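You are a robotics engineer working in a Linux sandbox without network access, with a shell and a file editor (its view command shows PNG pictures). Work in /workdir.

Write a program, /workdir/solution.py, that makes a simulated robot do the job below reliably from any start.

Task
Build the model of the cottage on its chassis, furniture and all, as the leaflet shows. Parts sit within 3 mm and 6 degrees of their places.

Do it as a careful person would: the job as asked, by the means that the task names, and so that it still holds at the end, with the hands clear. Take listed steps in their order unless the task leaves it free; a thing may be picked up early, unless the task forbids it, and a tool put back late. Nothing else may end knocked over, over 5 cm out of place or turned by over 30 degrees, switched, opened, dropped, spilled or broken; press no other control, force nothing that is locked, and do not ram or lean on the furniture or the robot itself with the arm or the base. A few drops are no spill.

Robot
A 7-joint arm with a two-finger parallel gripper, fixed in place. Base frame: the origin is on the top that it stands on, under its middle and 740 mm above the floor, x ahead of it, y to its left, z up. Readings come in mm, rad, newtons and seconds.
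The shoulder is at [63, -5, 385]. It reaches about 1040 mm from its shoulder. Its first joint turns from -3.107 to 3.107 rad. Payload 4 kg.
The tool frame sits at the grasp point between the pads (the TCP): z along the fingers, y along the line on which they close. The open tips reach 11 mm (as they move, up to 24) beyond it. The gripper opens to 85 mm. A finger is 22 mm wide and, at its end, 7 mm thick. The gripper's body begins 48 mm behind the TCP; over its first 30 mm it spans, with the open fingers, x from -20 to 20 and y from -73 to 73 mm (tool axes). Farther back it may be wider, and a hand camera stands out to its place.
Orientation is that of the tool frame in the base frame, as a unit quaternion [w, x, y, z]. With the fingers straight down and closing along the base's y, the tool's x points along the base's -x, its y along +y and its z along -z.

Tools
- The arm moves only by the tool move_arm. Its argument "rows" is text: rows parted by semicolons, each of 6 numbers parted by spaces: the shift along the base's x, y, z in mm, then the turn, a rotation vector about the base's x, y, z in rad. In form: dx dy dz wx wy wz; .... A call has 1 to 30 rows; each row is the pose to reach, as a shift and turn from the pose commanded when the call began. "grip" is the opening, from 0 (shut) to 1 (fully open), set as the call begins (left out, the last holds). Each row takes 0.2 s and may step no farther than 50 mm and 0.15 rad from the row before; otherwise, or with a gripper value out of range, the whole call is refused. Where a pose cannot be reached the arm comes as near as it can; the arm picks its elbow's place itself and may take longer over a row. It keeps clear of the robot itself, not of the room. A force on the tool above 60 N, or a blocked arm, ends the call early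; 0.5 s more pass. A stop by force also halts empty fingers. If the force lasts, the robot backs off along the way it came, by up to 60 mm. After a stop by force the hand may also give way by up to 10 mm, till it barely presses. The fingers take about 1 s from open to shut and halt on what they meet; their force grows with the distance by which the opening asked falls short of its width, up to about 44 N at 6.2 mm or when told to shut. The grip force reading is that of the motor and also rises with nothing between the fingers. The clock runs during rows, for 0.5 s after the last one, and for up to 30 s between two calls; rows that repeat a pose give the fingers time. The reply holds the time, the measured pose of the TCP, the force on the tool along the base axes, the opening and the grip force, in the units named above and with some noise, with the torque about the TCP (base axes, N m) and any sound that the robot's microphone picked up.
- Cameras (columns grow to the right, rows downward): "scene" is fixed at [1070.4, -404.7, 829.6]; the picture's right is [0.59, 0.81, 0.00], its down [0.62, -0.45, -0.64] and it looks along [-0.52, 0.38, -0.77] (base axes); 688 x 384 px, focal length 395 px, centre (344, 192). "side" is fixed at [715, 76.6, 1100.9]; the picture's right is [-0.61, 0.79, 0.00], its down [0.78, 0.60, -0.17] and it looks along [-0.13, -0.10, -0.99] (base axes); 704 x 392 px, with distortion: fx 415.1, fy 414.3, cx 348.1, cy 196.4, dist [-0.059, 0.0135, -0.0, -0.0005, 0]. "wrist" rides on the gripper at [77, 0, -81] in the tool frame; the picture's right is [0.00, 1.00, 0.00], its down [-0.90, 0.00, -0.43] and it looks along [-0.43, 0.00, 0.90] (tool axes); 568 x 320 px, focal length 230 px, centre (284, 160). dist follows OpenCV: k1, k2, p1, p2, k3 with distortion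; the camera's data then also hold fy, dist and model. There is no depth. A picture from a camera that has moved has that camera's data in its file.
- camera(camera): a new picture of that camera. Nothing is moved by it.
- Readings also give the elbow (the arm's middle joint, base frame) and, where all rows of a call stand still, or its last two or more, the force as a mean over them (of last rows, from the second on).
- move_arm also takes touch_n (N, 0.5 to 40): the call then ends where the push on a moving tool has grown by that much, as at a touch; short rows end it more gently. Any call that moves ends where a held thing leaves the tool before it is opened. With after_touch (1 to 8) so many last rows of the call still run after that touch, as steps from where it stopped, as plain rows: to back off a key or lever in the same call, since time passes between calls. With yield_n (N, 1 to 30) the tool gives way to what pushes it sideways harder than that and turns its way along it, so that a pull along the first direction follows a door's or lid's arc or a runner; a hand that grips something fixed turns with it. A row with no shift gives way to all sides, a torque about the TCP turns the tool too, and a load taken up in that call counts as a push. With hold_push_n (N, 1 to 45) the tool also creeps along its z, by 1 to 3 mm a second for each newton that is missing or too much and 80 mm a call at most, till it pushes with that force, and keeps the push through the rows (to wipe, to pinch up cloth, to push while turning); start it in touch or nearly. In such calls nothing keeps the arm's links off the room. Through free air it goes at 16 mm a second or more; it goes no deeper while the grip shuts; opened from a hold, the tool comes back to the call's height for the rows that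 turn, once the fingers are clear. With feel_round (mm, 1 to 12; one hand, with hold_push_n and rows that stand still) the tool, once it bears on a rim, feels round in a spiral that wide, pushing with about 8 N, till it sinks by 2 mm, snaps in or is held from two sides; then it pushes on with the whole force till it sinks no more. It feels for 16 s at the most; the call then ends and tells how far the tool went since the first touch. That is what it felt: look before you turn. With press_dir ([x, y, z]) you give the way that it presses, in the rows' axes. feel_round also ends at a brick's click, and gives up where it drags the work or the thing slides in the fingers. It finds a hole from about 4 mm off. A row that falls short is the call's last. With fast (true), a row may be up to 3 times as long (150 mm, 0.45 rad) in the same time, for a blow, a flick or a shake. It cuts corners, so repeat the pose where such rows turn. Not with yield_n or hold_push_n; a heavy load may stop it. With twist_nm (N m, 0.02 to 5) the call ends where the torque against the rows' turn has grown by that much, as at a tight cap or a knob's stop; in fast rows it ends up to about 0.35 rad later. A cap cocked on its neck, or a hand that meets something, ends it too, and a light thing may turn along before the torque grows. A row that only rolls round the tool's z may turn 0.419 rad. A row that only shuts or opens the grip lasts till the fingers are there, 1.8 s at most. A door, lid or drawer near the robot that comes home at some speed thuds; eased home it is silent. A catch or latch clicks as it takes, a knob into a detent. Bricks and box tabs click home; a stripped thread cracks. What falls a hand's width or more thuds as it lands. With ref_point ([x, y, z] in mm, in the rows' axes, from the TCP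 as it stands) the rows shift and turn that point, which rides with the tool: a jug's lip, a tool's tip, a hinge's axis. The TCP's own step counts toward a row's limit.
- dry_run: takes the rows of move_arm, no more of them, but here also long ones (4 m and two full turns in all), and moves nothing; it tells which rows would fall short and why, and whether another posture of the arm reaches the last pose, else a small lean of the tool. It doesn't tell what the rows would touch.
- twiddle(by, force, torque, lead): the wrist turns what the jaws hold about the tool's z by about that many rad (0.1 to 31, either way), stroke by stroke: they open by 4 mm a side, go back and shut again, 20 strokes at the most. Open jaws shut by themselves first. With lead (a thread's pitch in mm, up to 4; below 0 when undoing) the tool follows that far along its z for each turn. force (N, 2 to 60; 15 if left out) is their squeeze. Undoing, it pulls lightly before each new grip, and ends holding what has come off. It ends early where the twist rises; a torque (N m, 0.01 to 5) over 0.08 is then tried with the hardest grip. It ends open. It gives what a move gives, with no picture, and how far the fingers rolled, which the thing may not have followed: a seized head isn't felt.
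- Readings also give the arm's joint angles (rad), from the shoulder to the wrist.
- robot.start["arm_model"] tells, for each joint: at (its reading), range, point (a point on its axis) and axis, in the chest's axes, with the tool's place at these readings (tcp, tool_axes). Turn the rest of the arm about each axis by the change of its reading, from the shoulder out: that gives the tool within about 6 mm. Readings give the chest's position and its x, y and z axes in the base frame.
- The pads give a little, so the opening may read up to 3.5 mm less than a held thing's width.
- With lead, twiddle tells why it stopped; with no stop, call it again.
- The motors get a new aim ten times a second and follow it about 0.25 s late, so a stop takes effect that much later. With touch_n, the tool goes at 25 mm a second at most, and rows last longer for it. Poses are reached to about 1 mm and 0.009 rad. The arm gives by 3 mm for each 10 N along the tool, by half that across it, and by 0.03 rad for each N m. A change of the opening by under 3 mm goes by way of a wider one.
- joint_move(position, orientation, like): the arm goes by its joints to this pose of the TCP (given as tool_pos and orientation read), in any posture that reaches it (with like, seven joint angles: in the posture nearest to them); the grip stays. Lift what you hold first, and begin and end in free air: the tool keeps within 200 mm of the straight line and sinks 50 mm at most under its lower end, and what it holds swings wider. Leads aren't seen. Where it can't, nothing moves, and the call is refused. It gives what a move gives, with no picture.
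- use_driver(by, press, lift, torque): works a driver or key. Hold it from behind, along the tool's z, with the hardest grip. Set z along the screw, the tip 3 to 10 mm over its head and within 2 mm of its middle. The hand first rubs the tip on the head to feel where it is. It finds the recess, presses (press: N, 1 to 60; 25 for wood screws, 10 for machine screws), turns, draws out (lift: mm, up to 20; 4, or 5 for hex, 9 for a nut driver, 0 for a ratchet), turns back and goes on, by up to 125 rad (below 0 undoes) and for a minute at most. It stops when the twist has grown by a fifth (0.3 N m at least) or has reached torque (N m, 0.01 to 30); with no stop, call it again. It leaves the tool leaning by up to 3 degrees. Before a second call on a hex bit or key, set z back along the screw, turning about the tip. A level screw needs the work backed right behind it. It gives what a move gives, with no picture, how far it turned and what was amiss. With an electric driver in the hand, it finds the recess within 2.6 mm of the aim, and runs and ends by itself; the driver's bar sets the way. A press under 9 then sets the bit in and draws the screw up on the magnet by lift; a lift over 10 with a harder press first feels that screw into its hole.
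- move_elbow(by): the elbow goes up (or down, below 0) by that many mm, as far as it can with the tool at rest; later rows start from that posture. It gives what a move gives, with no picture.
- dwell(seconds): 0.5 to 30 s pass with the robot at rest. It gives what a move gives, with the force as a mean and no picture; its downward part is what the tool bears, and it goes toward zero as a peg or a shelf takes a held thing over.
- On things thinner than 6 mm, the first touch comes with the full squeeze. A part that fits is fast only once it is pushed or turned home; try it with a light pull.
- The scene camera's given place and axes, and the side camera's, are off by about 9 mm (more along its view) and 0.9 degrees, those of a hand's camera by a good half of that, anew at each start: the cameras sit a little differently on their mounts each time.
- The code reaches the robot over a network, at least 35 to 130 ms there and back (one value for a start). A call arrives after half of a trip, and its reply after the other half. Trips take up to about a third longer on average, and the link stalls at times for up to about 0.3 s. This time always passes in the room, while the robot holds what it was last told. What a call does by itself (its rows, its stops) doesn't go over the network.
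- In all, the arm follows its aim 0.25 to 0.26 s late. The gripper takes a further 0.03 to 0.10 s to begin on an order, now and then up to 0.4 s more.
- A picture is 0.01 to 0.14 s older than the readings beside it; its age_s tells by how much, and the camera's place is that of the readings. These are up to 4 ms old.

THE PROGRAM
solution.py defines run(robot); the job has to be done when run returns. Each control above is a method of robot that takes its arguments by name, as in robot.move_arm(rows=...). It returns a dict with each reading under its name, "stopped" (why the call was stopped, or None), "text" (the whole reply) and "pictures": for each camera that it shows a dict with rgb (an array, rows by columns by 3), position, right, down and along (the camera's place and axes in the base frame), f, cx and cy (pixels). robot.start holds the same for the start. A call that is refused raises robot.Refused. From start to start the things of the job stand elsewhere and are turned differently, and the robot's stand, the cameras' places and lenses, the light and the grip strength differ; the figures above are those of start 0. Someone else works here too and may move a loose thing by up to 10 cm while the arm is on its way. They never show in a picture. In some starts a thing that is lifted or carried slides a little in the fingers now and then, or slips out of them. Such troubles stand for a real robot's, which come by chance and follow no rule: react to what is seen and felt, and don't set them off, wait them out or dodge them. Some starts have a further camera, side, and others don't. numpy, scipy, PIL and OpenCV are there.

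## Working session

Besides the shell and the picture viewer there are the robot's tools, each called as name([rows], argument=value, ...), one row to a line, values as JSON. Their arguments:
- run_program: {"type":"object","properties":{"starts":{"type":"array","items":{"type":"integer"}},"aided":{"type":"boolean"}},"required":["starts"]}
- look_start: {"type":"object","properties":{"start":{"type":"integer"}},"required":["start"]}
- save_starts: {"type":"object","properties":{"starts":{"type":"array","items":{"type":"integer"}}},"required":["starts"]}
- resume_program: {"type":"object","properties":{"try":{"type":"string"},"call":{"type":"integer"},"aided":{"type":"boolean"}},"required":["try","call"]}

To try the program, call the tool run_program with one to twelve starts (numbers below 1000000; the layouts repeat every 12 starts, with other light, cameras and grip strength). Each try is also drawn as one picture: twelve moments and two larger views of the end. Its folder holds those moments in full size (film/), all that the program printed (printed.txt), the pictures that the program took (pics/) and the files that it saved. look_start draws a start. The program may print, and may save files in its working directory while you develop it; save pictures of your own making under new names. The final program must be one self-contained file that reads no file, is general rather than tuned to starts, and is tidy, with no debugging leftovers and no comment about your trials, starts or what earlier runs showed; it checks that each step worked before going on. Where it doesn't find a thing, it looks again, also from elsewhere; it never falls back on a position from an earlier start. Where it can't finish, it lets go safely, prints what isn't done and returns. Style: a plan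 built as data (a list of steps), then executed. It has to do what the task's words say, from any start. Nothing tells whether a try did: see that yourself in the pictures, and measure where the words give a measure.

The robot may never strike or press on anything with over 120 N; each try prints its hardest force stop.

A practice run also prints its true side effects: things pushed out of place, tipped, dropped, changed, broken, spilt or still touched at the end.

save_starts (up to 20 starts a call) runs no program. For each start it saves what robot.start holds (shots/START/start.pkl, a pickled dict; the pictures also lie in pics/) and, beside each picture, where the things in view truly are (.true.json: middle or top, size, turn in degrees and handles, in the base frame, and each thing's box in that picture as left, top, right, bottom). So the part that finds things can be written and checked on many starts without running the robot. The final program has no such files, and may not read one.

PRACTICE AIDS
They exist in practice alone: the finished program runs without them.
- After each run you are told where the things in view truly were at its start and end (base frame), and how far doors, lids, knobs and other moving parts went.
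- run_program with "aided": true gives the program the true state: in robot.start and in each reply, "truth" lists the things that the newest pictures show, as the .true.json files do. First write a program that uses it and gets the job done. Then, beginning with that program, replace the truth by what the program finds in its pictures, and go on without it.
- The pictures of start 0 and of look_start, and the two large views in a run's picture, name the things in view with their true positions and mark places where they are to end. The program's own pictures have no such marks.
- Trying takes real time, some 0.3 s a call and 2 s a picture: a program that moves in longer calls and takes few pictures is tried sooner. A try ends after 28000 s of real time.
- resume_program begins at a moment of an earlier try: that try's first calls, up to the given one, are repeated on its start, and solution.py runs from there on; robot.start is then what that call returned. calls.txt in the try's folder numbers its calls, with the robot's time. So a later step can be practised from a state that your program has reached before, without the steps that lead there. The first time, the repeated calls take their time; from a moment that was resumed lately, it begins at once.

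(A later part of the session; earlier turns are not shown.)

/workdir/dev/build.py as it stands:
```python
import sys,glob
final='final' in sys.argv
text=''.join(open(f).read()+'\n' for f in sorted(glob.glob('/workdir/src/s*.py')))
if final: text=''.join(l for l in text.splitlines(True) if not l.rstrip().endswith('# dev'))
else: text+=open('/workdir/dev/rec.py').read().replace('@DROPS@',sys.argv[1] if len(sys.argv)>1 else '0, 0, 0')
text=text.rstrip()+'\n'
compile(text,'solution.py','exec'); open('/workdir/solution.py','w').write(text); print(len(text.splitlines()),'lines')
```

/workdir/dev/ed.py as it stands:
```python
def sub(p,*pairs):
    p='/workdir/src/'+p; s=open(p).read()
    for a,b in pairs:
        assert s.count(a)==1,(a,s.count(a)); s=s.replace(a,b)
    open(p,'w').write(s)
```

run_program(starts=[144,149], aided=true)

```text
start 144: the program crashed; ended at 181 s after 85 calls; force stops 0; side effects: none; picture: runs/015_start144/film.png
truly, at the start (base frame, mm): model chassis middle [465.0, -106.0, 23.0], turned 136.0 degrees; long wall middle [650.0, -383.0, 48.0], turned 144.0 degrees; notched wall middle [682.0, -338.0, 48.0], turned 144.0 degrees; end wall middle [760.0, -328.0, 48.0], turned 144.0 degrees; entrance wall middle [668.0, -260.0, 48.0], turned 144.0 degrees; partition wall middle [793.0, -283.0, 44.0], turned 144.0 degrees; porch railing middle [701.0, -216.0, 28.0], turned 144.0 degrees; outset window middle [430.0, 138.0, 19.0], turned -44.0 degrees; model bed middle [703.0, -65.0, 18.0], turned 121.0 degrees; model kitchen middle [647.0, 17.0, 18.0], turned 160.0 degrees; model sofa middle [519.0, 58.0, 17.0], turned -173.0 degrees; porch post middle [354.0, 161.0, 47.0], turned 125.0 degrees; porch post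 middle [318.0, 136.0, 47.0], turned 125.0 degrees; porch post middle [328.0, 197.0, 47.0], turned 125.0 degrees; porch post middle [292.0, 172.0, 47.0], turned 125.0 degrees; main roof middle [221.0, 60.0, 27.0], turned 143.0 degrees
truly, at the end (base frame, mm): model chassis middle [465.0, -106.0, 23.0], turned 136.0 degrees; long wall middle [650.0, -383.0, 48.0], turned 144.0 degrees; notched wall middle [682.0, -338.0, 48.0], turned 144.0 degrees; end wall middle [760.0, -328.0, 48.0], turned 144.0 degrees; entrance wall middle [668.0, -260.0, 48.0], turned 144.0 degrees; partition wall middle [793.0, -283.0, 44.0], turned 144.0 degrees; porch railing middle [701.0, -216.0, 28.0], turned 144.0 degrees; outset window middle [430.0, 138.0, 19.0], turned -44.0 degrees; model bed middle [703.0, -65.0, 18.0], turned 121.0 degrees; model kitchen middle [647.0, 17.0, 18.0], turned 160.0 degrees; model sofa middle [410.0, -106.0, 53.0], turned 136.0 degrees; porch post middle [354.0, 161.0, 47.0], turned 125.0 degrees; porch post middle [318.0, 136.0, 47.0], turned 125.0 degrees; porch post middle [328.0, 197.0, 47.0], turned 125.0 degrees; porch post middle [292.0, 172.0, 47.0], turned 125.0 degrees; main roof middle [221.0, 60.0, 27.0], turned 143.0 degrees
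Traceback (most recent call last):
  File "solution.py", line 1679, in run
    builder.carry_out(left[0])
    ~~~~~~~~~~~~~~~~~^^^^^^^^^
  File "solution.py", line 1647, in carry_out
    self.move(step)
    ~~~~~~~~~^^^^^^
  File "solution.py", line 1624, in move
    self.insert(step, place)
    ~~~~~~~~~~~^^^^^^^^^^^^^
  File "solution.py", line 1614, in insert
    self.inspect(step, place)
    ~~~~~~~~~~~~^^^^^^^^^^^^^
  File "solution.py", line 1594, in inspect
    starts = [(0, 0), (5, 0), (step.depth, 0)] + [(5, 4), (5, -4)] * (shape.high[0] > 40)
                                                 ~~~~~~~~~~~~~~~~~~^~~~~~~~~~~~~~~~~~~~~~
TypeError: can't multiply sequence by non-int of type 'numpy.bool'

start 149: the program crashed; ended at 161 s after 72 calls; force stops 0; side effects: none; picture: runs/015_start149/film.png
truly, at the start (base frame, mm): model chassis middle [318.0, 356.0, 23.0], turned 90.0 degrees; long wall middle [302.0, -24.0, 48.0], turned 114.0 degrees; notched wall middle [352.0, -1.0, 48.0], turned 114.0 degrees; end wall middle [426.0, -31.0, 48.0], turned 114.0 degrees; entrance wall middle [379.0, 73.0, 48.0], turned 114.0 degrees; partition wall middle [476.0, -8.0, 44.0], turned 114.0 degrees; porch railing middle [429.0, 96.0, 28.0], turned 114.0 degrees; outset window middle [502.0, 405.0, 19.0], turned 4.0 degrees; model bed middle [480.0, 509.0, 18.0], turned -162.0 degrees; model kitchen middle [494.0, 343.0, 18.0], turned 99.0 degrees; model sofa middle [486.0, 776.0, 17.0], turned 111.0 degrees; porch post middle [467.0, 571.0, 47.0], turned 87.0 degrees; porch post middle [423.0, 574.0, 47.0], turned 87.0 degrees; porch post middle [470.0, 615.0, 47.0], turned 87.0 degrees; porch post middle [426.0, 618.0, 47.0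], turned 87.0 degrees; main roof middle [228.0, 696.0, 27.0], turned 89.0 degrees
truly, at the end (base frame, mm): model chassis middle [318.0, 356.0, 23.0], turned 90.0 degrees; long wall middle [302.0, -24.0, 48.0], turned 114.0 degrees; notched wall middle [352.0, -1.0, 48.0], turned 114.0 degrees; end wall middle [426.0, -31.0, 48.0], turned 114.0 degrees; entrance wall middle [379.0, 73.0, 48.0], turned 114.0 degrees; partition wall middle [476.0, -8.0, 44.0], turned 114.0 degrees; porch railing middle [429.0, 96.0, 28.0], turned 114.0 degrees; outset window middle [502.0, 405.0, 19.0], turned 4.0 degrees; model bed middle [480.0, 509.0, 18.0], turned -162.0 degrees; model kitchen middle [494.0, 343.0, 18.0], turned 99.0 degrees; model sofa middle [280.0, 395.0, 53.0], turned 90.0 degrees; porch post middle [467.0, 571.0, 47.0], turned 87.0 degrees; porch post middle [423.0, 574.0, 47.0], turned 87.0 degrees; porch post middle [470.0, 615.0, 47.0], turned 87.0 degrees; porch post middle [426.0, 618.0, 47.0], turned 87.0 degrees; main roof middle [228.0, 696.0, 27.0], turned 89.0 degrees
Traceback (most recent call last):
  File "solution.py", line 1679, in run
    builder.carry_out(left[0])
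    ~~~~~~~~~~~~~~~~~^^^^^^^^^
  File "solution.py", line 1647, in carry_out
    self.move(step)
    ~~~~~~~~~^^^^^^
  File "solution.py", line 1624, in move
    self.insert(step, place)
    ~~~~~~~~~~~^^^^^^^^^^^^^
  File "solution.py", line 1614, in insert
    self.inspect(step, place)
    ~~~~~~~~~~~~^^^^^^^^^^^^^
  File "solution.py", line 1594, in inspect
    starts = [(0, 0), (5, 0), (step.depth, 0)] + [(5, 4), (5, -4)] * (shape.high[0] > 40)
                                                 ~~~~~~~~~~~~~~~~~~^~~~~~~~~~~~~~~~~~~~~~
TypeError: can't multiply sequence by non-int of type 'numpy.bool'
```

```bash
cd /workdir; python - <<'E'
exec(open('/workdir/dev/ed.py').read())
sub('s9_builder.py',('''[(0, 0), (5, 0), (step.depth, 0)] + [(5, 4), (5, -4)] * (shape.high[0] > 40)''','''[(0, 0), (5, 0), (step.depth, 0)] + ([(5, 4), (5, -4)] if shape.high[0] > 40 else [])'''))
E
python dev/build.py "0.3,5,0"; cut -c1-160 runs/015_start144/trace.txt | tail -26
```

```text
1782 lines
#36 locate main roof 0.26 0.61 0.67 [220.69 59.78 0.00] 142.80 10
#38 locate main roof 0.26 0.64 0.68 [220.23 59.79 0.00] 142.73 11
#38 locate post stand 0.64 0.77 0.42 [323.05 166.07 0.00] -144.70 11
#38 locate porch roof 0.65 0.66 0.81 [253.30 275.72 0.00] -119.69 11
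#38 locate bed 0.37 0.77 0.22 [702.70 -65.87 0.00] 121.49 11
#38 locate sofa 0.62 0.83 0.67 [519.18 57.13 0.00] -172.85 11
#38 locate steps 0.63 0.73 0.81 [472.28 177.46 0.00] -107.43 11
#38 locate window 0.43 0.73 0.88 [429.73 136.88 0.00] -42.76 11
#38 locate kitchen 0.39 0.76 0.35 [648.09 16.82 0.00] 159.72 11
#38 locate chimney -0.00 0.77 0.48 [287.82 -101.00 0.00] -174.13 11
#40 locate chimney 0.06 0.78 0.48 [287.90 -100.80 0.00] 6.53 12
#40 ===== sofa 109.00 43.27
#40 plan 0.00 0.00 20 0.00 [0.00 0.00 60.00] False 1.00
#43 sight sofa 0.00 94 0.00 [0.00 -0.00 0.00 0.00 0.00 -0.00]
#45 sight sofa 0.00 108 0.00 [0.00 -0.00 0.00 0.00 0.00 -0.00]
#66 locate sofa 0.58 0.87 0.80 [563.14 -15.60 0.00] -174.73 10
#66 plan 0.00 0.00 20 0.00 [0.00 0.00 60.00] False 1.00
#69 sight sofa 0.75 93 0.00 [-0.66 -0.47 0.00 0.00 0.00 0.20]
#71 grip [0.04 0.03 0.46 0.11 0.12 -0.15] 19.90 20
#74 hold 0.59 0.64 63 [0.61 0.00 0.88 0.02 -1.13 0.00] true [0.30 0.20 -0.80 0.00 0.00]
#74 sight chassis 0.91 572 0.00 [0.07 0.02 0.00 0.00 0.00 0.01]
#77 hold 0.58 0.63 63 [0.60 -0.01 0.88 0.01 -1.14 0.00] true [0.20 0.50 -0.30 -0.00 0.00]
#77 sight chassis 0.90 564 0.00 [-0.16 -0.11 0.00 0.00 0.00 0.01]
#80 down [-0.39 0.40 9.20 0.11 -0.08 0.18] True
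#81 push [0.40 0.09 0.10 -0.26 -0.10 -0.18] stopped in row 4: it sank and bears again, or is held from two sides; the commanded pose is now the measured one
#85 sight chassis 0.93 592 0.00 [-0.07 -0.03 0.00 0.00 0.00 0.02]
```

run_program(starts=[144,149], aided=true)

```text
start 144: the program ran to its end; ended at 662 s after 367 calls; force stops 0; side effects: none; picture: runs/016_start144/film.png
truly, at the start (base frame, mm): model chassis middle [465.0, -106.0, 23.0], turned 136.0 degrees; long wall middle [650.0, -383.0, 48.0], turned 144.0 degrees; notched wall middle [682.0, -338.0, 48.0], turned 144.0 degrees; end wall middle [760.0, -328.0, 48.0], turned 144.0 degrees; entrance wall middle [668.0, -260.0, 48.0], turned 144.0 degrees; partition wall middle [793.0, -283.0, 44.0], turned 144.0 degrees; porch railing middle [701.0, -216.0, 28.0], turned 144.0 degrees; outset window middle [430.0, 138.0, 19.0], turned -44.0 degrees; model bed middle [703.0, -65.0, 18.0], turned 121.0 degrees; model kitchen middle [647.0, 17.0, 18.0], turned 160.0 degrees; model sofa middle [519.0, 58.0, 17.0], turned -173.0 degrees; porch post middle [354.0, 161.0, 47.0], turned 125.0 degrees; porch post middle [318.0, 136.0, 47.0], turned 125.0 degrees; porch post middle [328.0, 197.0, 47.0], turned 125.0 degrees; porch post middle [292.0, 172.0, 47.0], turned 125.0 degrees; main roof middle [221.0, 60.0, 27.0], turned 143.0 degrees
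truly, at the end (base frame, mm): model chassis middle [465.0, -106.0, 23.0], turned 136.0 degrees; long wall middle [437.0, -157.0, 75.0], turned -44.0 degrees; notched wall middle [504.0, -88.0, 75.0], turned 136.0 degrees; end wall middle [536.0, -186.0, 75.0], turned 46.0 degrees; entrance wall middle [686.0, -235.0, 37.0], turned 144.0 degrees; partition wall middle [487.0, -139.0, 71.0], turned -134.0 degrees; porch railing middle [701.0, -215.0, 28.0], turned 144.0 degrees; outset window middle [430.0, 138.0, 19.0], turned -44.0 degrees; model bed middle [512.0, -163.0, 54.0], turned 136.0 degrees; model kitchen middle [645.0, 28.0, 18.0], turned -171.0 degrees; model sofa middle [411.0, -106.0, 53.0], turned 136.0 degrees; porch post middle [354.0, 161.0, 47.0], turned 125.0 degrees; porch post middle [318.0, 136.0, 47.0], turned 125.0 degrees; porch post middle [328.0, 197.0, 47.0], turned 125.0 degrees; porch post middle [292.0, 172.0, 47.0], turned 125.0 degrees; main roof middle [221.0, 60.0, 27.0], turned 143.0 degrees
sofa: the fingers did not close on it; trying again
kitchen: it slipped from the fingers; trying again
entrance wall: it slipped from the fingers; trying again
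railing: the fingers did not close on it; trying again
railing: there is no way to take hold of it; trying again
railing: there is no way to take hold of it; trying again
railing: there is no way to take hold of it; trying again
railing: there is no way to take hold of it; trying again
railing: there is no way to take hold of it; trying again
Stopped: there is no way to take hold of it. Not in place: railing, post 1, post 2, post 3, post 4, window, porch roof, main roof, steps, chimney.

start 149: the program crashed; ended at 249 s after 109 calls; force stops 0; side effects: mc bed is still touched; picture: runs/016_start149/film.png
truly, at the start (base frame, mm): model chassis middle [318.0, 356.0, 23.0], turned 90.0 degrees; long wall middle [302.0, -24.0, 48.0], turned 114.0 degrees; notched wall middle [352.0, -1.0, 48.0], turned 114.0 degrees; end wall middle [426.0, -31.0, 48.0], turned 114.0 degrees; entrance wall middle [379.0, 73.0, 48.0], turned 114.0 degrees; partition wall middle [476.0, -8.0, 44.0], turned 114.0 degrees; porch railing middle [429.0, 96.0, 28.0], turned 114.0 degrees; outset window middle [502.0, 405.0, 19.0], turned 4.0 degrees; model bed middle [480.0, 509.0, 18.0], turned -162.0 degrees; model kitchen middle [494.0, 343.0, 18.0], turned 99.0 degrees; model sofa middle [486.0, 776.0, 17.0], turned 111.0 degrees; porch post middle [467.0, 571.0, 47.0], turned 87.0 degrees; porch post middle [423.0, 574.0, 47.0], turned 87.0 degrees; porch post middle [470.0, 615.0, 47.0], turned 87.0 degrees; porch post middle [426.0, 618.0, 47.0], turned 87.0 degrees; main roof middle [228.0, 696.0, 27.0], turned 89.0 degrees
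truly, at the end (base frame, mm): model chassis middle [318.0, 356.0, 23.0], turned 90.0 degrees; long wall middle [302.0, -24.0, 48.0], turned 114.0 degrees; notched wall middle [352.0, -1.0, 48.0], turned 114.0 degrees; end wall middle [426.0, -31.0, 48.0], turned 114.0 degrees; entrance wall middle [379.0, 73.0, 48.0], turned 114.0 degrees; partition wall middle [476.0, -8.0, 44.0], turned 114.0 degrees; porch railing middle [429.0, 96.0, 28.0], turned 114.0 degrees; outset window middle [502.0, 405.0, 19.0], turned 4.0 degrees; model bed middle [310.0, 283.0, 106.0], turned 91.0 degrees; model kitchen middle [330.0, 357.0, 54.0], turned 91.0 degrees; model sofa middle [280.0, 395.0, 53.0], turned 91.0 degrees; porch post middle [467.0, 571.0, 47.0], turned 87.0 degrees; porch post middle [423.0, 574.0, 47.0], turned 87.0 degrees; porch post middle [470.0, 615.0, 47.0], turned 87.0 degrees; porch post middle [426.0, 618.0, 47.0], turned 87.0 degrees; main roof middle [228.0, 696.0, 27.0], turned 89.0 degrees
Traceback (most recent call last):
  File "solution.py", line 1679, in run
    builder.carry_out(left[0])
    ~~~~~~~~~~~~~~~~~^^^^^^^^^
  File "solution.py", line 1647, in carry_out
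    self.move(step)
    ~~~~~~~~~^^^^^^
  File "solution.py", line 1624, in move
    self.insert(step, place)
    ~~~~~~~~~~~^^^^^^^^^^^^^
  File "solution.py", line 1609, in insert
    self.line_up(step, place)
    ~~~~~~~~~~~~^^^^^^^^^^^^^
  File "solution.py", line 1567, in line_up
    arm.go(over)
    ~~~~~~^^^^^^
  File "solution.py", line 908, in go
    return self.follow(through(self.aim, *poses, step=step) + [poses[-1]] * 2, **options)
           ~~~~~~~~~~~^^^^^^^^^^^^^^^^^^^^^^^^^^^^^^^^^^^^^^^^^^^^^^^^^^^^^^^^^^^^^^^^^^^
  File "solution.py", line 897, in follow
    self.note(self.robot.move_arm(rows=self.rows(batch), **options))
              ~~~~~~~~~~~~~~~~~~~^^^^^^^^^^^^^^^^^^^^^^^^^^^^^^^^^^
  File "solution.py", line 1724, in call
    if name == 'move_arm' and not kw.pop('plain', 0) and (r := self.inject(kw)): return r
                                                               ~~~~~~~~~~~^^^^
  File "solution.py", line 1714, in inject
    width = self.last['grip_width']
            ~~~~~~~~~^^^^^^^^^^^^^^
KeyError: 'grip_width'
```

```bash
cd /workdir; ls; ls src dev runs | head -100; wc -l src/*.py; cat dev/rec.py
```

```text
bak
dev
pics
runs
shots
solution.py
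src
start0
trace.txt
dev:
all12.pkl
arm0.py
build.py
c1.py
c2.py
c3.py
cal12.pkl
collect.py
d1.py
d1.sh
d2.py
d3.py
d4.py
data.py
deck_cam.pkl
deck_mix.pkl
deck_tool.pkl
deckfit.py
deckfit2.py
e1.py
e2.py
e3.py
e4.py
ed.py
ev.py
f1.py
f2.py
f3.py
f4.py
f5.py
g1.py
g2.py
g3.py
g4.py
g5.py
g6.py
g7.py
head.py
l1.py
leaf.py
lf.py
lf2.py
lib.py
mk.py
mounts.pkl
o1.py
o2.py
o3.py
paints.pkl
pics.py
poses12.pkl
ps.py
r1.py
rec.py
replay.py
sc.py
scenes.pkl
sf.py
shapefit.py
st1.py
st2.py
t0.py
t1.py
t2.py
util.py
v1.py
v2.py
v3.py
v4.py
v5.py
v6.py
v7.py
v8.py
v9.py
x1.py

runs:
002_start7
003_start4
004_start4
005_start2
006_start2
007_start3
008_start3
009_start0
009_start1
009_start4
010_start10
010_start11
010_start2
010_start3
010_start5
010_start6
010_start7
010_start8
010_start9
011_start0
011_start6
013_start121
   86 src/s1_math.py
  146 src/s2_shapes.py
  150 src/s3_kit.py
  183 src/s4_vision.py
  226 src/s5_search.py
  133 src/s6_arm.py
  286 src/s7_plans.py
  225 src/s8_site.py
  241 src/s9_builder.py
 1676 total

import pickle, time, os


DROP_CHANCE, MOST_DROPS, SEED = @DROPS@


class Recorder:
    def __init__(self, robot):
        self.robot, self.start, self.Refused = robot, robot.start, robot.Refused
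        self.n = 0
        self.fuse, self.drops, self.truth, self.seen = None, 0, [], {}
        self.rng = np.random.default_rng(int(robot.start['pictures']['scene']['rgb'].sum()) + SEED)
        self.file = open('calls.pkl', 'wb')
        pickle.dump(('start', {}, robot.start), self.file)

    def inject(self, kw):
        """Practice only: open the fingers at a random row of a carry."""
        if 'grip' in kw:
            self.fuse = int(self.rng.integers(1, 45)) if kw['grip'] == 0 and self.rng.random() < DROP_CHANCE and self.drops < MOST_DROPS else None
            return None
        if self.fuse is None or 'hold_push_n' in kw: return None
        rows = kw['rows'].split(';')
        if self.fuse >= len(rows):
            self.fuse -= len(rows); return None
        k, self.fuse = self.fuse, None
        v = np.array([r.split() for r in rows], float)
        base = v[k - 1] if k else np.zeros(6)
        width = self.last['grip_width']
        if k: self.move_arm(**{**kw, 'rows': ';'.join(rows[:k])}, plain=1)
        rest = [np.r_[r[:3] - base[:3], rotvec(rotation(r[3:]) @ rotation(base[3:]).T)] for r in v[k:k + 2]]
        self.move_arm(rows=';'.join(' '.join(f'{x:.5f}' for x in r) for r in rest), grip=min((width + 4) / 85, 1), plain=1)
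        self.drops += 1
        trace('INJECTED', k)
        return {**self.last, 'stopped': 'the held thing left the tool'}

    def __getattr__(self, name):
        def call(**kw):
            if name == 'move_arm' and not kw.pop('plain', 0) and (r := self.inject(kw)): return r
            self.n += 1
            r = getattr(self.robot, name)(**kw)
            pickle.dump((name, kw, r), self.file); self.file.flush()
            self.last = r
            if r.get('truth'):
                self.truth = r['truth']
                self.seen.update({(t['name'], i if t['name'] == 'porch post' else 0): t for i, t in enumerate(t for t in sorted(self.truth, key=lambda t: t['name'] != 'porch post'))})
            return r
        return call


TRACE = open('trace.txt', 'w')
REC = None


def trace(*a):
    def f(x):
        if isinstance(x, (float, np.floating)): return f'{x:.2f}'
        if isinstance(x, np.ndarray): return '[' + ' '.join(f'{v:.2f}' for v in x.ravel()) + ']'
        return str(x)
    TRACE.write(f'#{REC.n if REC else 0} ' + ' '.join(f(x) for x in a) + '\n'); TRACE.flush()


def six(A, B):
    """A relative to B, in B's axes: mm and degrees."""
    D = inverse(B) @ A
    return np.r_[D[:3, 3], np.degrees(rotvec(D))]


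def truth_off(body, frame):
    """Truth's centre (in the frame's axes), yaw and tilt of the nearest like-sized thing, relative to a body."""
    truth = [t for t in (getattr(REC, 'truth', None) or [])] if REC and 'truth' in REC.__dict__ else []
    size = np.sort(body.shape.high - body.shape.low)
    truth = [t for t in truth if np.abs(np.sort(t['size']) - size).max() < 7]
    if not truth: return '-'
    t = min(truth, key=lambda t: np.linalg.norm(t['centre'] - body.middle))
    return np.r_[(t['centre'] - body.middle) @ frame[:3, :3], (t['yaw'] - yaw_of(body.pose) + 45) % 90 - 45, t['tilt']].round(1)


def watchdog(minutes):
    import signal

    def stop(*_):
        trace('WATCHDOG')
        print('watchdog'); os._exit(3)
    signal.signal(signal.SIGALRM, stop); signal.alarm(int(minutes * 60))


def truth_of(step, spot):
    size = np.sort(step.kind.shape.high - step.kind.shape.low)
    seen = [t for t in REC.seen.values() if np.abs(np.sort(t['size']) - size).max() < 3]
    return min(seen, key=lambda t: np.linalg.norm((t['centre'] - spot)[:2]) - 200 * (t['tilt'] > 8), default=None)


def keep_state(site, step, spot):
    state = {k: (t.pose, {n: b.pose for n, b in t.riders.items()}) for k, t in site.things.items()}
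    with open('states.pkl', 'ab') as f:
        pickle.dump(dict(n=REC.n, step=step.name, spot=spot, things=state, truth=truth_of(step, spot), table=site.table), f)
```

```bash
cd /workdir; cat src/s1_math.py src/s2_shapes.py src/s3_kit.py
```

```text
import collections
import contextlib
import copy
import functools
import heapq
import itertools
from dataclasses import dataclass, field, replace

import cv2
import numpy as np
from scipy import fft
from scipy.spatial import ConvexHull
from scipy.spatial.transform import Rotation


class Trouble(Exception):
    """A step did not work out; the message says how."""


# ---------------------------------------------------------------- poses (4 x 4, mm)

def pose(xyz=(0, 0, 0), rot=None):
    T = np.eye(4)
    T[:3, 3] = xyz
    if rot is not None:
        T[:3, :3] = rot
    return T


def rotation(vector):
    return cv2.Rodrigues(np.asarray(vector, float))[0]


def rotvec(R):
    return Rotation.from_matrix(R[:3, :3]).as_rotvec()


def about(axis, degrees):
    return rotation(np.eye(3)["xyz".index(axis)] * np.radians(degrees))


def flat(x, y, z=0.0, yaw=0.0):
    return pose((x, y, z), about("z", yaw))


def inverse(T):
    return np.linalg.inv(T)


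def apply(T, points):
    return np.asarray(points, float) @ T[:3, :3].T + T[:3, 3]


def shifted(T, by):
    return pose(T[:3, 3] + by, T[:3, :3])


def raised(T, by):
    return shifted(T, (0, 0, by))


def at_height(T, z):
    return raised(T, z - T[2, 3])


def nudge(six):
    return pose(six[:3], rotation(six[3:]))


def yaw_of(T):
    return np.degrees(np.arctan2(T[1, 0], T[0, 0]))


def wrap(degrees):
    return (degrees + 180) % 360 - 180


def gap(A, B):
    """Distance (mm) and angle (degrees) between two poses."""
    return np.linalg.norm(A[:3, 3] - B[:3, 3]), np.degrees(np.linalg.norm(rotvec(A[:3, :3] @ B[:3, :3].T)))


def unit(v):
    return v / (np.linalg.norm(v, axis=-1, keepdims=True) + 1e-12)


# ---------------------------------------------------------------- shapes: unions of convex solids

class Solid:
    """A convex outline in (y, z), anticlockwise, drawn out along x; faces may have paints of their own."""

    def __init__(self, x, outline, paint, **faces):
        outline = np.array(outline, float)
        n = len(outline)
        self.corners = np.array([[end, y, z] for end in x for y, z in outline])
        along = unit(np.roll(outline, -1, 0) - outline)
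        self.normals = np.vstack([np.c_[np.zeros(n), along[:, 1], -along[:, 0]], [[-1, 0, 0], [1, 0, 0]]])
        self.offsets = np.r_[(self.normals[:n] * self.corners[:n]).sum(1), -x[0], x[1]]
        self.edges = [e for i in range(n) for e in ((i, (i + 1) % n), (n + i, n + (i + 1) % n), (i, n + i))]
        sides = {"top": (0, 0, 1), "front": (0, -1, 0), "back": (0, 1, 0)}
        self.paints = [next((faces[k] for k, d in sides.items() if k in faces and normal @ d > 0.7), paint)
                       for normal in self.normals]

    def moved(self, T):
        other = copy.copy(self)
        other.corners, other.normals = apply(T, self.corners), self.normals @ T[:3, :3].T
        other.offsets = self.offsets + other.normals @ T[:3, 3]
        return other


def box(x, y, z, paint="other", **faces):
    x, y = [(-v, v) if np.isscalar(v) else v for v in (x, y)]
    return Solid(x, [(y[0], z[0]), (y[1], z[0]), (y[1], z[1]), (y[0], z[1])], paint, **faces)


def gable(x, half, foot, eave, ridge):
    outline = [(-half, foot), (half, foot), (half, eave), (0, ridge), (-half, eave)]
    return Solid(x, outline, "other", top="tile")


def hollow(x, y, length, width, z):
    """The mouth of a pocket for a part of that length and width."""
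    a, b = length / 2 + 0.3, width / 2 + 0.3
    return box((x - a, x + a), (y - b, y + b), (z, z + 0.02), "hole")


class Shape:
    def __init__(self, *solids, spacing=4.0):
        self.solids = solids
        self.spacing = spacing
        width = max(len(s.offsets) for s in solids)
        picks = [np.minimum(np.arange(width), len(s.offsets) - 1) for s in solids]
        self.normals = np.stack([s.normals[k] for s, k in zip(solids, picks)], 1).astype(np.float32)
        self.offsets = np.stack([s.offsets[k] for s, k in zip(solids, picks)], 1).astype(np.float32)
        self.paints = np.append(np.stack([np.array(s.paints)[k] for s, k in zip(solids, picks)], 1), "outside")
        self.corners = np.vstack([s.corners for s in solids])
        self.low, self.high = self.corners.min(0), self.corners.max(0)
        self.middle = (self.low + self.high) / 2
        self.radius = np.linalg.norm(self.high - self.low) / 2
        first = np.cumsum([0] + [len(s.corners) for s in solids])
        ends, shares = [], []
        for base, solid in zip(first, solids):
            for i, j in solid.edges:
                count = int(np.linalg.norm(solid.corners[i] - solid.corners[j]) / spacing - 0.2)
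                ends += [(base + i, base + j)] * count
                shares += [(k + 1) / (count + 1) for k in range(count)]
        self.ends, self.shares = np.array(ends), np.array(shares)[:, None]
        a, b = self.corners[self.ends[:, 0]], self.corners[self.ends[:, 1]]
        self.points, self.tangents = a + (b - a) * self.shares, unit(b - a)
        self.cloud = np.vstack([self.corners, self.points])

    def along_normals(self, vectors):
        return (self.normals.reshape(-1, 3) @ np.float32(vectors).T).reshape(*self.offsets.shape, len(vectors))

    def cast(self, eye, rays):
        """Depth and face (-1 for none) that each ray from the eye meets first."""
        rate = self.along_normals(rays) + np.float32(1e-12)
        t = (self.offsets - self.normals @ np.float32(eye))[..., None] / rate
        entering = np.where(rate < 0, t, -np.inf)
        enter = entering.max(0)
        enter[(enter > np.where(rate > 0, t, np.inf).min(0)) | (enter < 0)] = np.inf
        solid, each = enter.argmin(0), np.arange(len(rays))
        depth = enter[solid, each]
        return depth, np.where(np.isfinite(depth), entering[:, solid, each].argmax(0) * len(self.solids) + solid, -1)

    def distance(self, points):
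        """A lower bound on how far each point is outside the shape (below 0: inside)."""
        return (self.along_normals(points) - self.offsets[..., None]).max(0).min(0)

    def same_face(self, a, b):
        planes = np.vstack([np.c_[self.normals.reshape(-1, 3), self.offsets.ravel() / 10], np.zeros(4)])
        return (self.paints[a] == self.paints[b]) & (np.abs(planes[a] - planes[b]).max(1) < 0.05)

    def clear_edges(self, eye, focal):
        """The edge points that the eye sees with no other edge close by, and the paints on their two sides."""
        reach = np.linalg.norm(self.points - eye, axis=1)
        rays = (self.points - eye) / reach[:, None]
        seen = np.flatnonzero(self.cast(eye, rays)[0] > reach - 0.3)
        side = unit(np.cross(rays[seen], self.tangents[seen])) / focal
        far_a, near_a, near_b, far_b = [self.cast(eye, rays[seen] + k * side)[1] for k in (-2.2, -0.5, 0.5, 2.2)]
        clear = ~self.same_face(near_a, near_b) & self.same_face(far_a, near_a) & self.same_face(near_b, far_b)
        return seen[clear], self.paints[near_a[clear]], self.paints[near_b[clear]]


@dataclass(eq=False)
class Body:
    """A shape at a pose."""
    shape: Shape
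    pose: np.ndarray

    def middle(self):
        return apply(self.pose, self.shape.middle)

    def cloud(self):
        return apply(self.pose, self.shape.cloud)

    def bounds(self):
        corners = apply(self.pose, self.shape.corners)
        return corners.min(0), corners.max(0)

    def local(self, points):
        return (points - self.pose[:3, 3]) @ self.pose[:3, :3]

    def distance(self, points):
        local = self.local(points)
        rough = functools.reduce(np.maximum, np.maximum(self.shape.low - local, local - self.shape.high).T)
        near = rough < 30
        rough[near] = self.shape.distance(local[near])
        return rough

    def clearance(self, other):
        apart = max(*(self.bounds[0] - other.bounds[1]), *(other.bounds[0] - self.bounds[1]))
        return apart if apart > 30 else min(self.distance(other.cloud).min(), other.distance(self.cloud).min())

    def hides(self, eye, points):
        """Which of the points this body hides from the eye."""
        reach = np.linalg.norm(points - eye, axis=1)
        rays, way = (points - eye) / reach[:, None], self.middle - eye
        hidden = (way @ way - (rays @ way) ** 2 < self.shape.radius ** 2) & (rays @ way - self.shape.radius < reach)
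        if hidden.any():
            hidden[hidden] = self.shape.cast(self.local(eye), rays[hidden] @ self.pose[:3, :3])[0] < reach[hidden] - 0.7
        return hidden


@functools.lru_cache(maxsize=8)
def joined(shape, *bodies):
    """A shape together with bodies that are placed in its frame."""
    more = [solid.moved(body.pose) for body in bodies for solid in body.shape.solids]
    return Shape(*shape.solids, *more, spacing=5) if more else shape

# ---------------------------------------------------------------- the kit (origins: middle of the underside)

DECK = 46.0
FLOOR = DECK - 10
SQUARE = [(1, 1), (1, -1), (-1, 1), (-1, -1)]


@dataclass(frozen=True)
class Grip:
    """Where the pads take a part: their middle, the height of their tips, the axis they close on, the width."""
    x: float
    y: float
    tips: float
    axis: str
    width: float
    cost: float = 0.0


@dataclass(frozen=True, eq=False)
class Kind:
    shape: Shape
    grips: list
    symmetry: int = 1


def panel(tab, spans, paint="lime", **faces):
    faces = faces or {"front": "green", "back": "beige"}
    return Shape(box(tab / 2, 3, (0, 10)), *[box(x, 3, (10, top), paint, **faces) for x, top in spans])


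def panel_grips(top, *places):
    return [Grip(x, 0, top - 24, "y", 6, 3 * rank) for rank, x in enumerate(places)]


BED = Kind(Shape(box(23.8, 18.8, (0, 22.8), "brown"), box((-23.8, -21), 18.8, (22.8, 36), "brown"),
                 box((-21, 23.6), 18.5, (22.8, 24.4), "blue"), box((-19.3, -10.2), (2.4, 16.8), (24.4, 27.7), "white"),
                 box((-19.3, -10.2), (-16.8, -2.4), (24.4, 27.7), "white"), spacing=3),
           [Grip(0, 0, 13.5, "y", 38), Grip(0, 0, 13.5, "x", 48, 4)])
KITCHEN = Kind(Shape(box(29, (-20, -2), (0, 33), "white"), box((11, 29), (-2, 20), (0, 33), "white"),
                     box((-29, 31), (-20, -1), (33, 35), "counter"), box((11.5, 31), (-1, 21), (33, 35), "counter"),
                     box((-12, 8), (-16.3, -1), (35, 35.1)), spacing=3),
               [Grip(-6, -10.5, 14, "y", 19), Grip(1, -10, 14, "x", 60, 4), Grip(19, 0.5, 14, "y", 41, 8)])
SOFA = Kind(Shape(box(22.7, 9.8, (0, 20.7), "orange"), box(22.7, (4.5, 9.8), (20.7, 32.3), "orange"),
                  *[box(x, (-9.8, 4.5), (20.7, 26.4), "orange") for x in ((18.6, 22.7), (-22.7, -18.6))], spacing=3),
            [Grip(0, 0, 13, "y", 20), Grip(0, 0, 13, "x", 46, 4)])
WINDOW = Kind(Shape(box(25.8, (-11.3, 1.3), (0, 37.7), "white", front="other"),
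                    box(20.3, (1.3, 9.2), (0, 37.7), "white"), box(25.8, (9.2, 12), (0, 29.5)), spacing=3),
              [Grip(0, 0.35, 14, "y", 23.3), Grip(0, -12, 16, "x", 52, 25)])
STAIR = Kind(Shape(box(14, 12, (0, 14), "brown"), box(14, (-4, 12), (14, 22), "brown"),
                   box(14, (4, 12), (22, 30), "brown"), spacing=3),
             [Grip(0, 0, 13, "x", 28)])
CHIMNEY = Kind(Shape(box(7, 7, (0, 34), "stone"), box(8.5, 8.5, (34, 38), "dark"), spacing=3),
               [Grip(0, 0, 18, "y", 17)], symmetry=4)
PORCH_ROOF = Kind(Shape(gable((-28, 28), 60, 6.5, 9.5, 28.5), box(16, 40, (0, 6.5))),
                  [Grip(0, y, 9, "x", 55, abs(y) / 4) for y in (0, 18, -18)], symmetry=2)
MAIN_ROOF = Kind(Shape(gable((-100, 100), 60, 7, 9, 28), box(88, 44, (0, 7)), box((-70, 30), 20, (15, 45), "other"),
                       gable((-72.3, 32.5), 22.8, 45, 47.3, 53.2), box((55, 77), 11, (20, 39), "dark"),
                       hollow(66, 0, 14, 14, 39), spacing=5),
                 [Grip(x, 0, 27, "y", 44, abs(x) / 5) for x in (0, 15, -20, -40)])
POST = Kind(Shape(box(5, 5, (0, 78), "brown"), spacing=3), [Grip(x, 0, 58, "y", 10, abs(x) / 2) for x in (0, 4, -4)],
            symmetry=4)
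LONG_WALL = Kind(panel(150, [(95, 78)]), panel_grips(78, 0, 25, -25))
NOTCHED_WALL = Kind(panel(130, [((-95, -6), 78), ((-6, 36), 40), ((36, 95), 78)]), panel_grips(78, -22, -40, 52))
END_WALL = Kind(panel(60, [(44.5, 78)]), panel_grips(78, 0, 20, -20))
ENTRANCE_WALL = Kind(panel(50, [(44.5, 78)]), panel_grips(78, 0, 20, -20))
PARTITION = Kind(panel(40, [(44.5, 70)], "cream", top="cream"), panel_grips(70, 0, 20, -20))
RAILING = Kind(panel(56, [(39, 38)], "brown", top="brown"), panel_grips(40, 0, 15, -15), symmetry=2)

POCKETS = [(0, 48, 150, 6), (0, -48, 130, 6), (-92, 0, 6, 60), (-24, 0, 6, 40), (92, 0, 6, 50), (152, 0, 6, 56),
           (-59, 0, 48, 38), (54, 30, 46, 20), (15, -32, 58, 18), (35, -21, 18, 40),
           *[(131 + 21 * i, 46 * j, 10, 10) for i, j in SQUARE]]
CHASSIS = Shape(box((-147, 179), (-89.3, 73), (0, 16), top="gravel"), hollow(131, -71.3, 28, 24, 16),
                box((-100, 163), 57, (FLOOR, DECK), "wood"), *[hollow(*pocket, DECK) for pocket in POCKETS])
RACK = Shape(box(105, 105, (0, 18), "wood"), spacing=5)
POST_STAND = Shape(box(40, 40, (0, 18), "wood"))
ROBOT_STAND = Shape(box((-125, 124), (-130, 220), (72, 101)), box(80, 80, (0, 72)), box((-95, -25), (130, 200), (101, 900)),
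                    box((5, 115), 55, (101, 330)), spacing=12)
PAGE = pose((0, 0, 2), about("x", 60))
LEAFLET = Shape(box(211, (0, 299), (-2, 0)).moved(PAGE), box((75, 197), (10, 72), (0, 0.1), "dark").moved(PAGE), spacing=8)
# The print on the leaflet's page, as blots: middle, half width, half height, darkness.
BLOTS = [(-80, 279, 125, 10, 1.0), (-132, 213, 52, 22, 1.8), (2, 212, 42, 22, 1.0), (138, 205, 34, 20, 0.8),
         (-134, 124, 32, 26, 1.3), (2, 124, 40, 24, 1.0), (138, 124, 32, 26, 1.4),
         (-134, 38, 34, 24, 1.0), (2, 45, 48, 30, 2.4), (136, 41, 68, 34, 2.8)]


@dataclass(frozen=True)
class Step:
    """One part: its place on the chassis (x, y, z, yaw), how deep it goes in there, how far aside it comes down,
    from where the hand looks past it, and the holder that it waits in (if any) with its place there."""
    name: str
    kind: Kind
    place: tuple
    depth: float = 10.0
    aside: tuple = (0, 0, 0)
    peek: tuple = (0, 0, 0)
    holder: str = ""
    slot: tuple = (0, 0)


PLAN = [
    Step("sofa", SOFA, (54, 30, FLOOR, 0)),
    Step("kitchen", KITCHEN, (15, -21, FLOOR, 0)),
    Step("bed", BED, (-59, 0, FLOOR, 0)),
    Step("entrance wall", ENTRANCE_WALL, (92, 0, FLOOR, 90), holder="rack", slot=(57, -25, 8)),
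    Step("end wall", END_WALL, (-92, 0, FLOOR, -90), holder="rack", slot=(-57, -25, 8)),
    Step("partition", PARTITION, (-24, 0, FLOOR, 90), holder="rack", slot=(-57, -80, 8)),
    Step("notched wall", NOTCHED_WALL, (0, -48, FLOOR, 0), aside=(0, -4, 0), holder="rack", slot=(0, 30, 8)),
    Step("long wall", LONG_WALL, (0, 48, FLOOR, 180), aside=(0, 4, 0), holder="rack", slot=(0, 85, 8)),
    Step("railing", RAILING, (152, 0, FLOOR, 90), holder="rack", slot=(57, -80, 8)),
    *[Step(f"post {n + 1}", POST, (131 + 21 * i, 46 * j, FLOOR, 0), aside=(0, 2 * j, 0), holder="post stand",
           slot=(22 * i, 22 * j, 8)) for n, (i, j) in enumerate(SQUARE)],
    Step("window", WINDOW, (15, -53.15, FLOOR + 40, 0), depth=38),
    Step("porch roof", PORCH_ROOF, (131, 0, FLOOR + 71.5, 0), depth=6.5),
    Step("main roof", MAIN_ROOF, (0, 0, FLOOR + 71.5, 0), depth=7, peek=(0, -130, 0)),
    Step("steps", STAIR, (131, -71.3, 9, 0), depth=7, aside=(0, -3, 0)),
    Step("chimney", CHIMNEY, (66, 0, FLOOR + 100, 0)),
]
HOLDERS = {"rack": (RACK, 1), "post stand": (POST_STAND, 4)}
SEARCH_ORDER = ["rack", "main roof", "post stand", "porch roof", "bed", "sofa", "steps", "window", "kitchen", "chimney"]


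# ---------------------------------------------------------------- the hand (tool frame)

DOWN = np.diag([-1.0, 1.0, -1.0])
MOUNT = pose((77, 0, -82), about("y", -25.5) @ about("z", 90))


def tip_reach(opening):
    """How far the finger tips stand out beyond the TCP."""
    return np.sqrt(57.15 ** 2 - (opening / 2 - 5.4) ** 2) - 32.5


@functools.lru_cache(maxsize=None)
def fingers(opening):
    a, tip = opening / 2, tip_reach(opening)
    crank = np.radians(33) - np.arcsin((a - 5.4) / 57.15)
    y, z = 37.5 + 32 * np.cos(crank), 32 * np.sin(crank) - 83
    links = np.array([(8, -93), (y, z - 7), (y, z + 4), (a + 32, tip - 47), (a + 13, tip - 39), (a + 2, tip - 39)])
    right = [box(11, (a, a + 7.5), (tip - 38, tip)),
             Solid((-13.5, 13.5), [(a + 2, tip - 50), (a + 31, tip - 57), (a + 31, tip - 45), (a + 10, tip - 16)], "other"),
             Solid((-20, 20), links[ConvexHull(links).vertices], "other")]
    return Shape(*right, *[solid.moved(flat(0, 0, 0, 180)) for solid in right], spacing=6)


@functools.lru_cache(maxsize=None)
def hand(opening):
    return Shape(*fingers(opening).solids, box(20, 45, (-78, -48)), box(44, 44, (-310, -78)),
                 box((40, 102), 17, (-115, -68)), box((-77, -37), 22, (-132, -78)), box((40, 102), 50, (-178, -128)),
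                 spacing=9)
```

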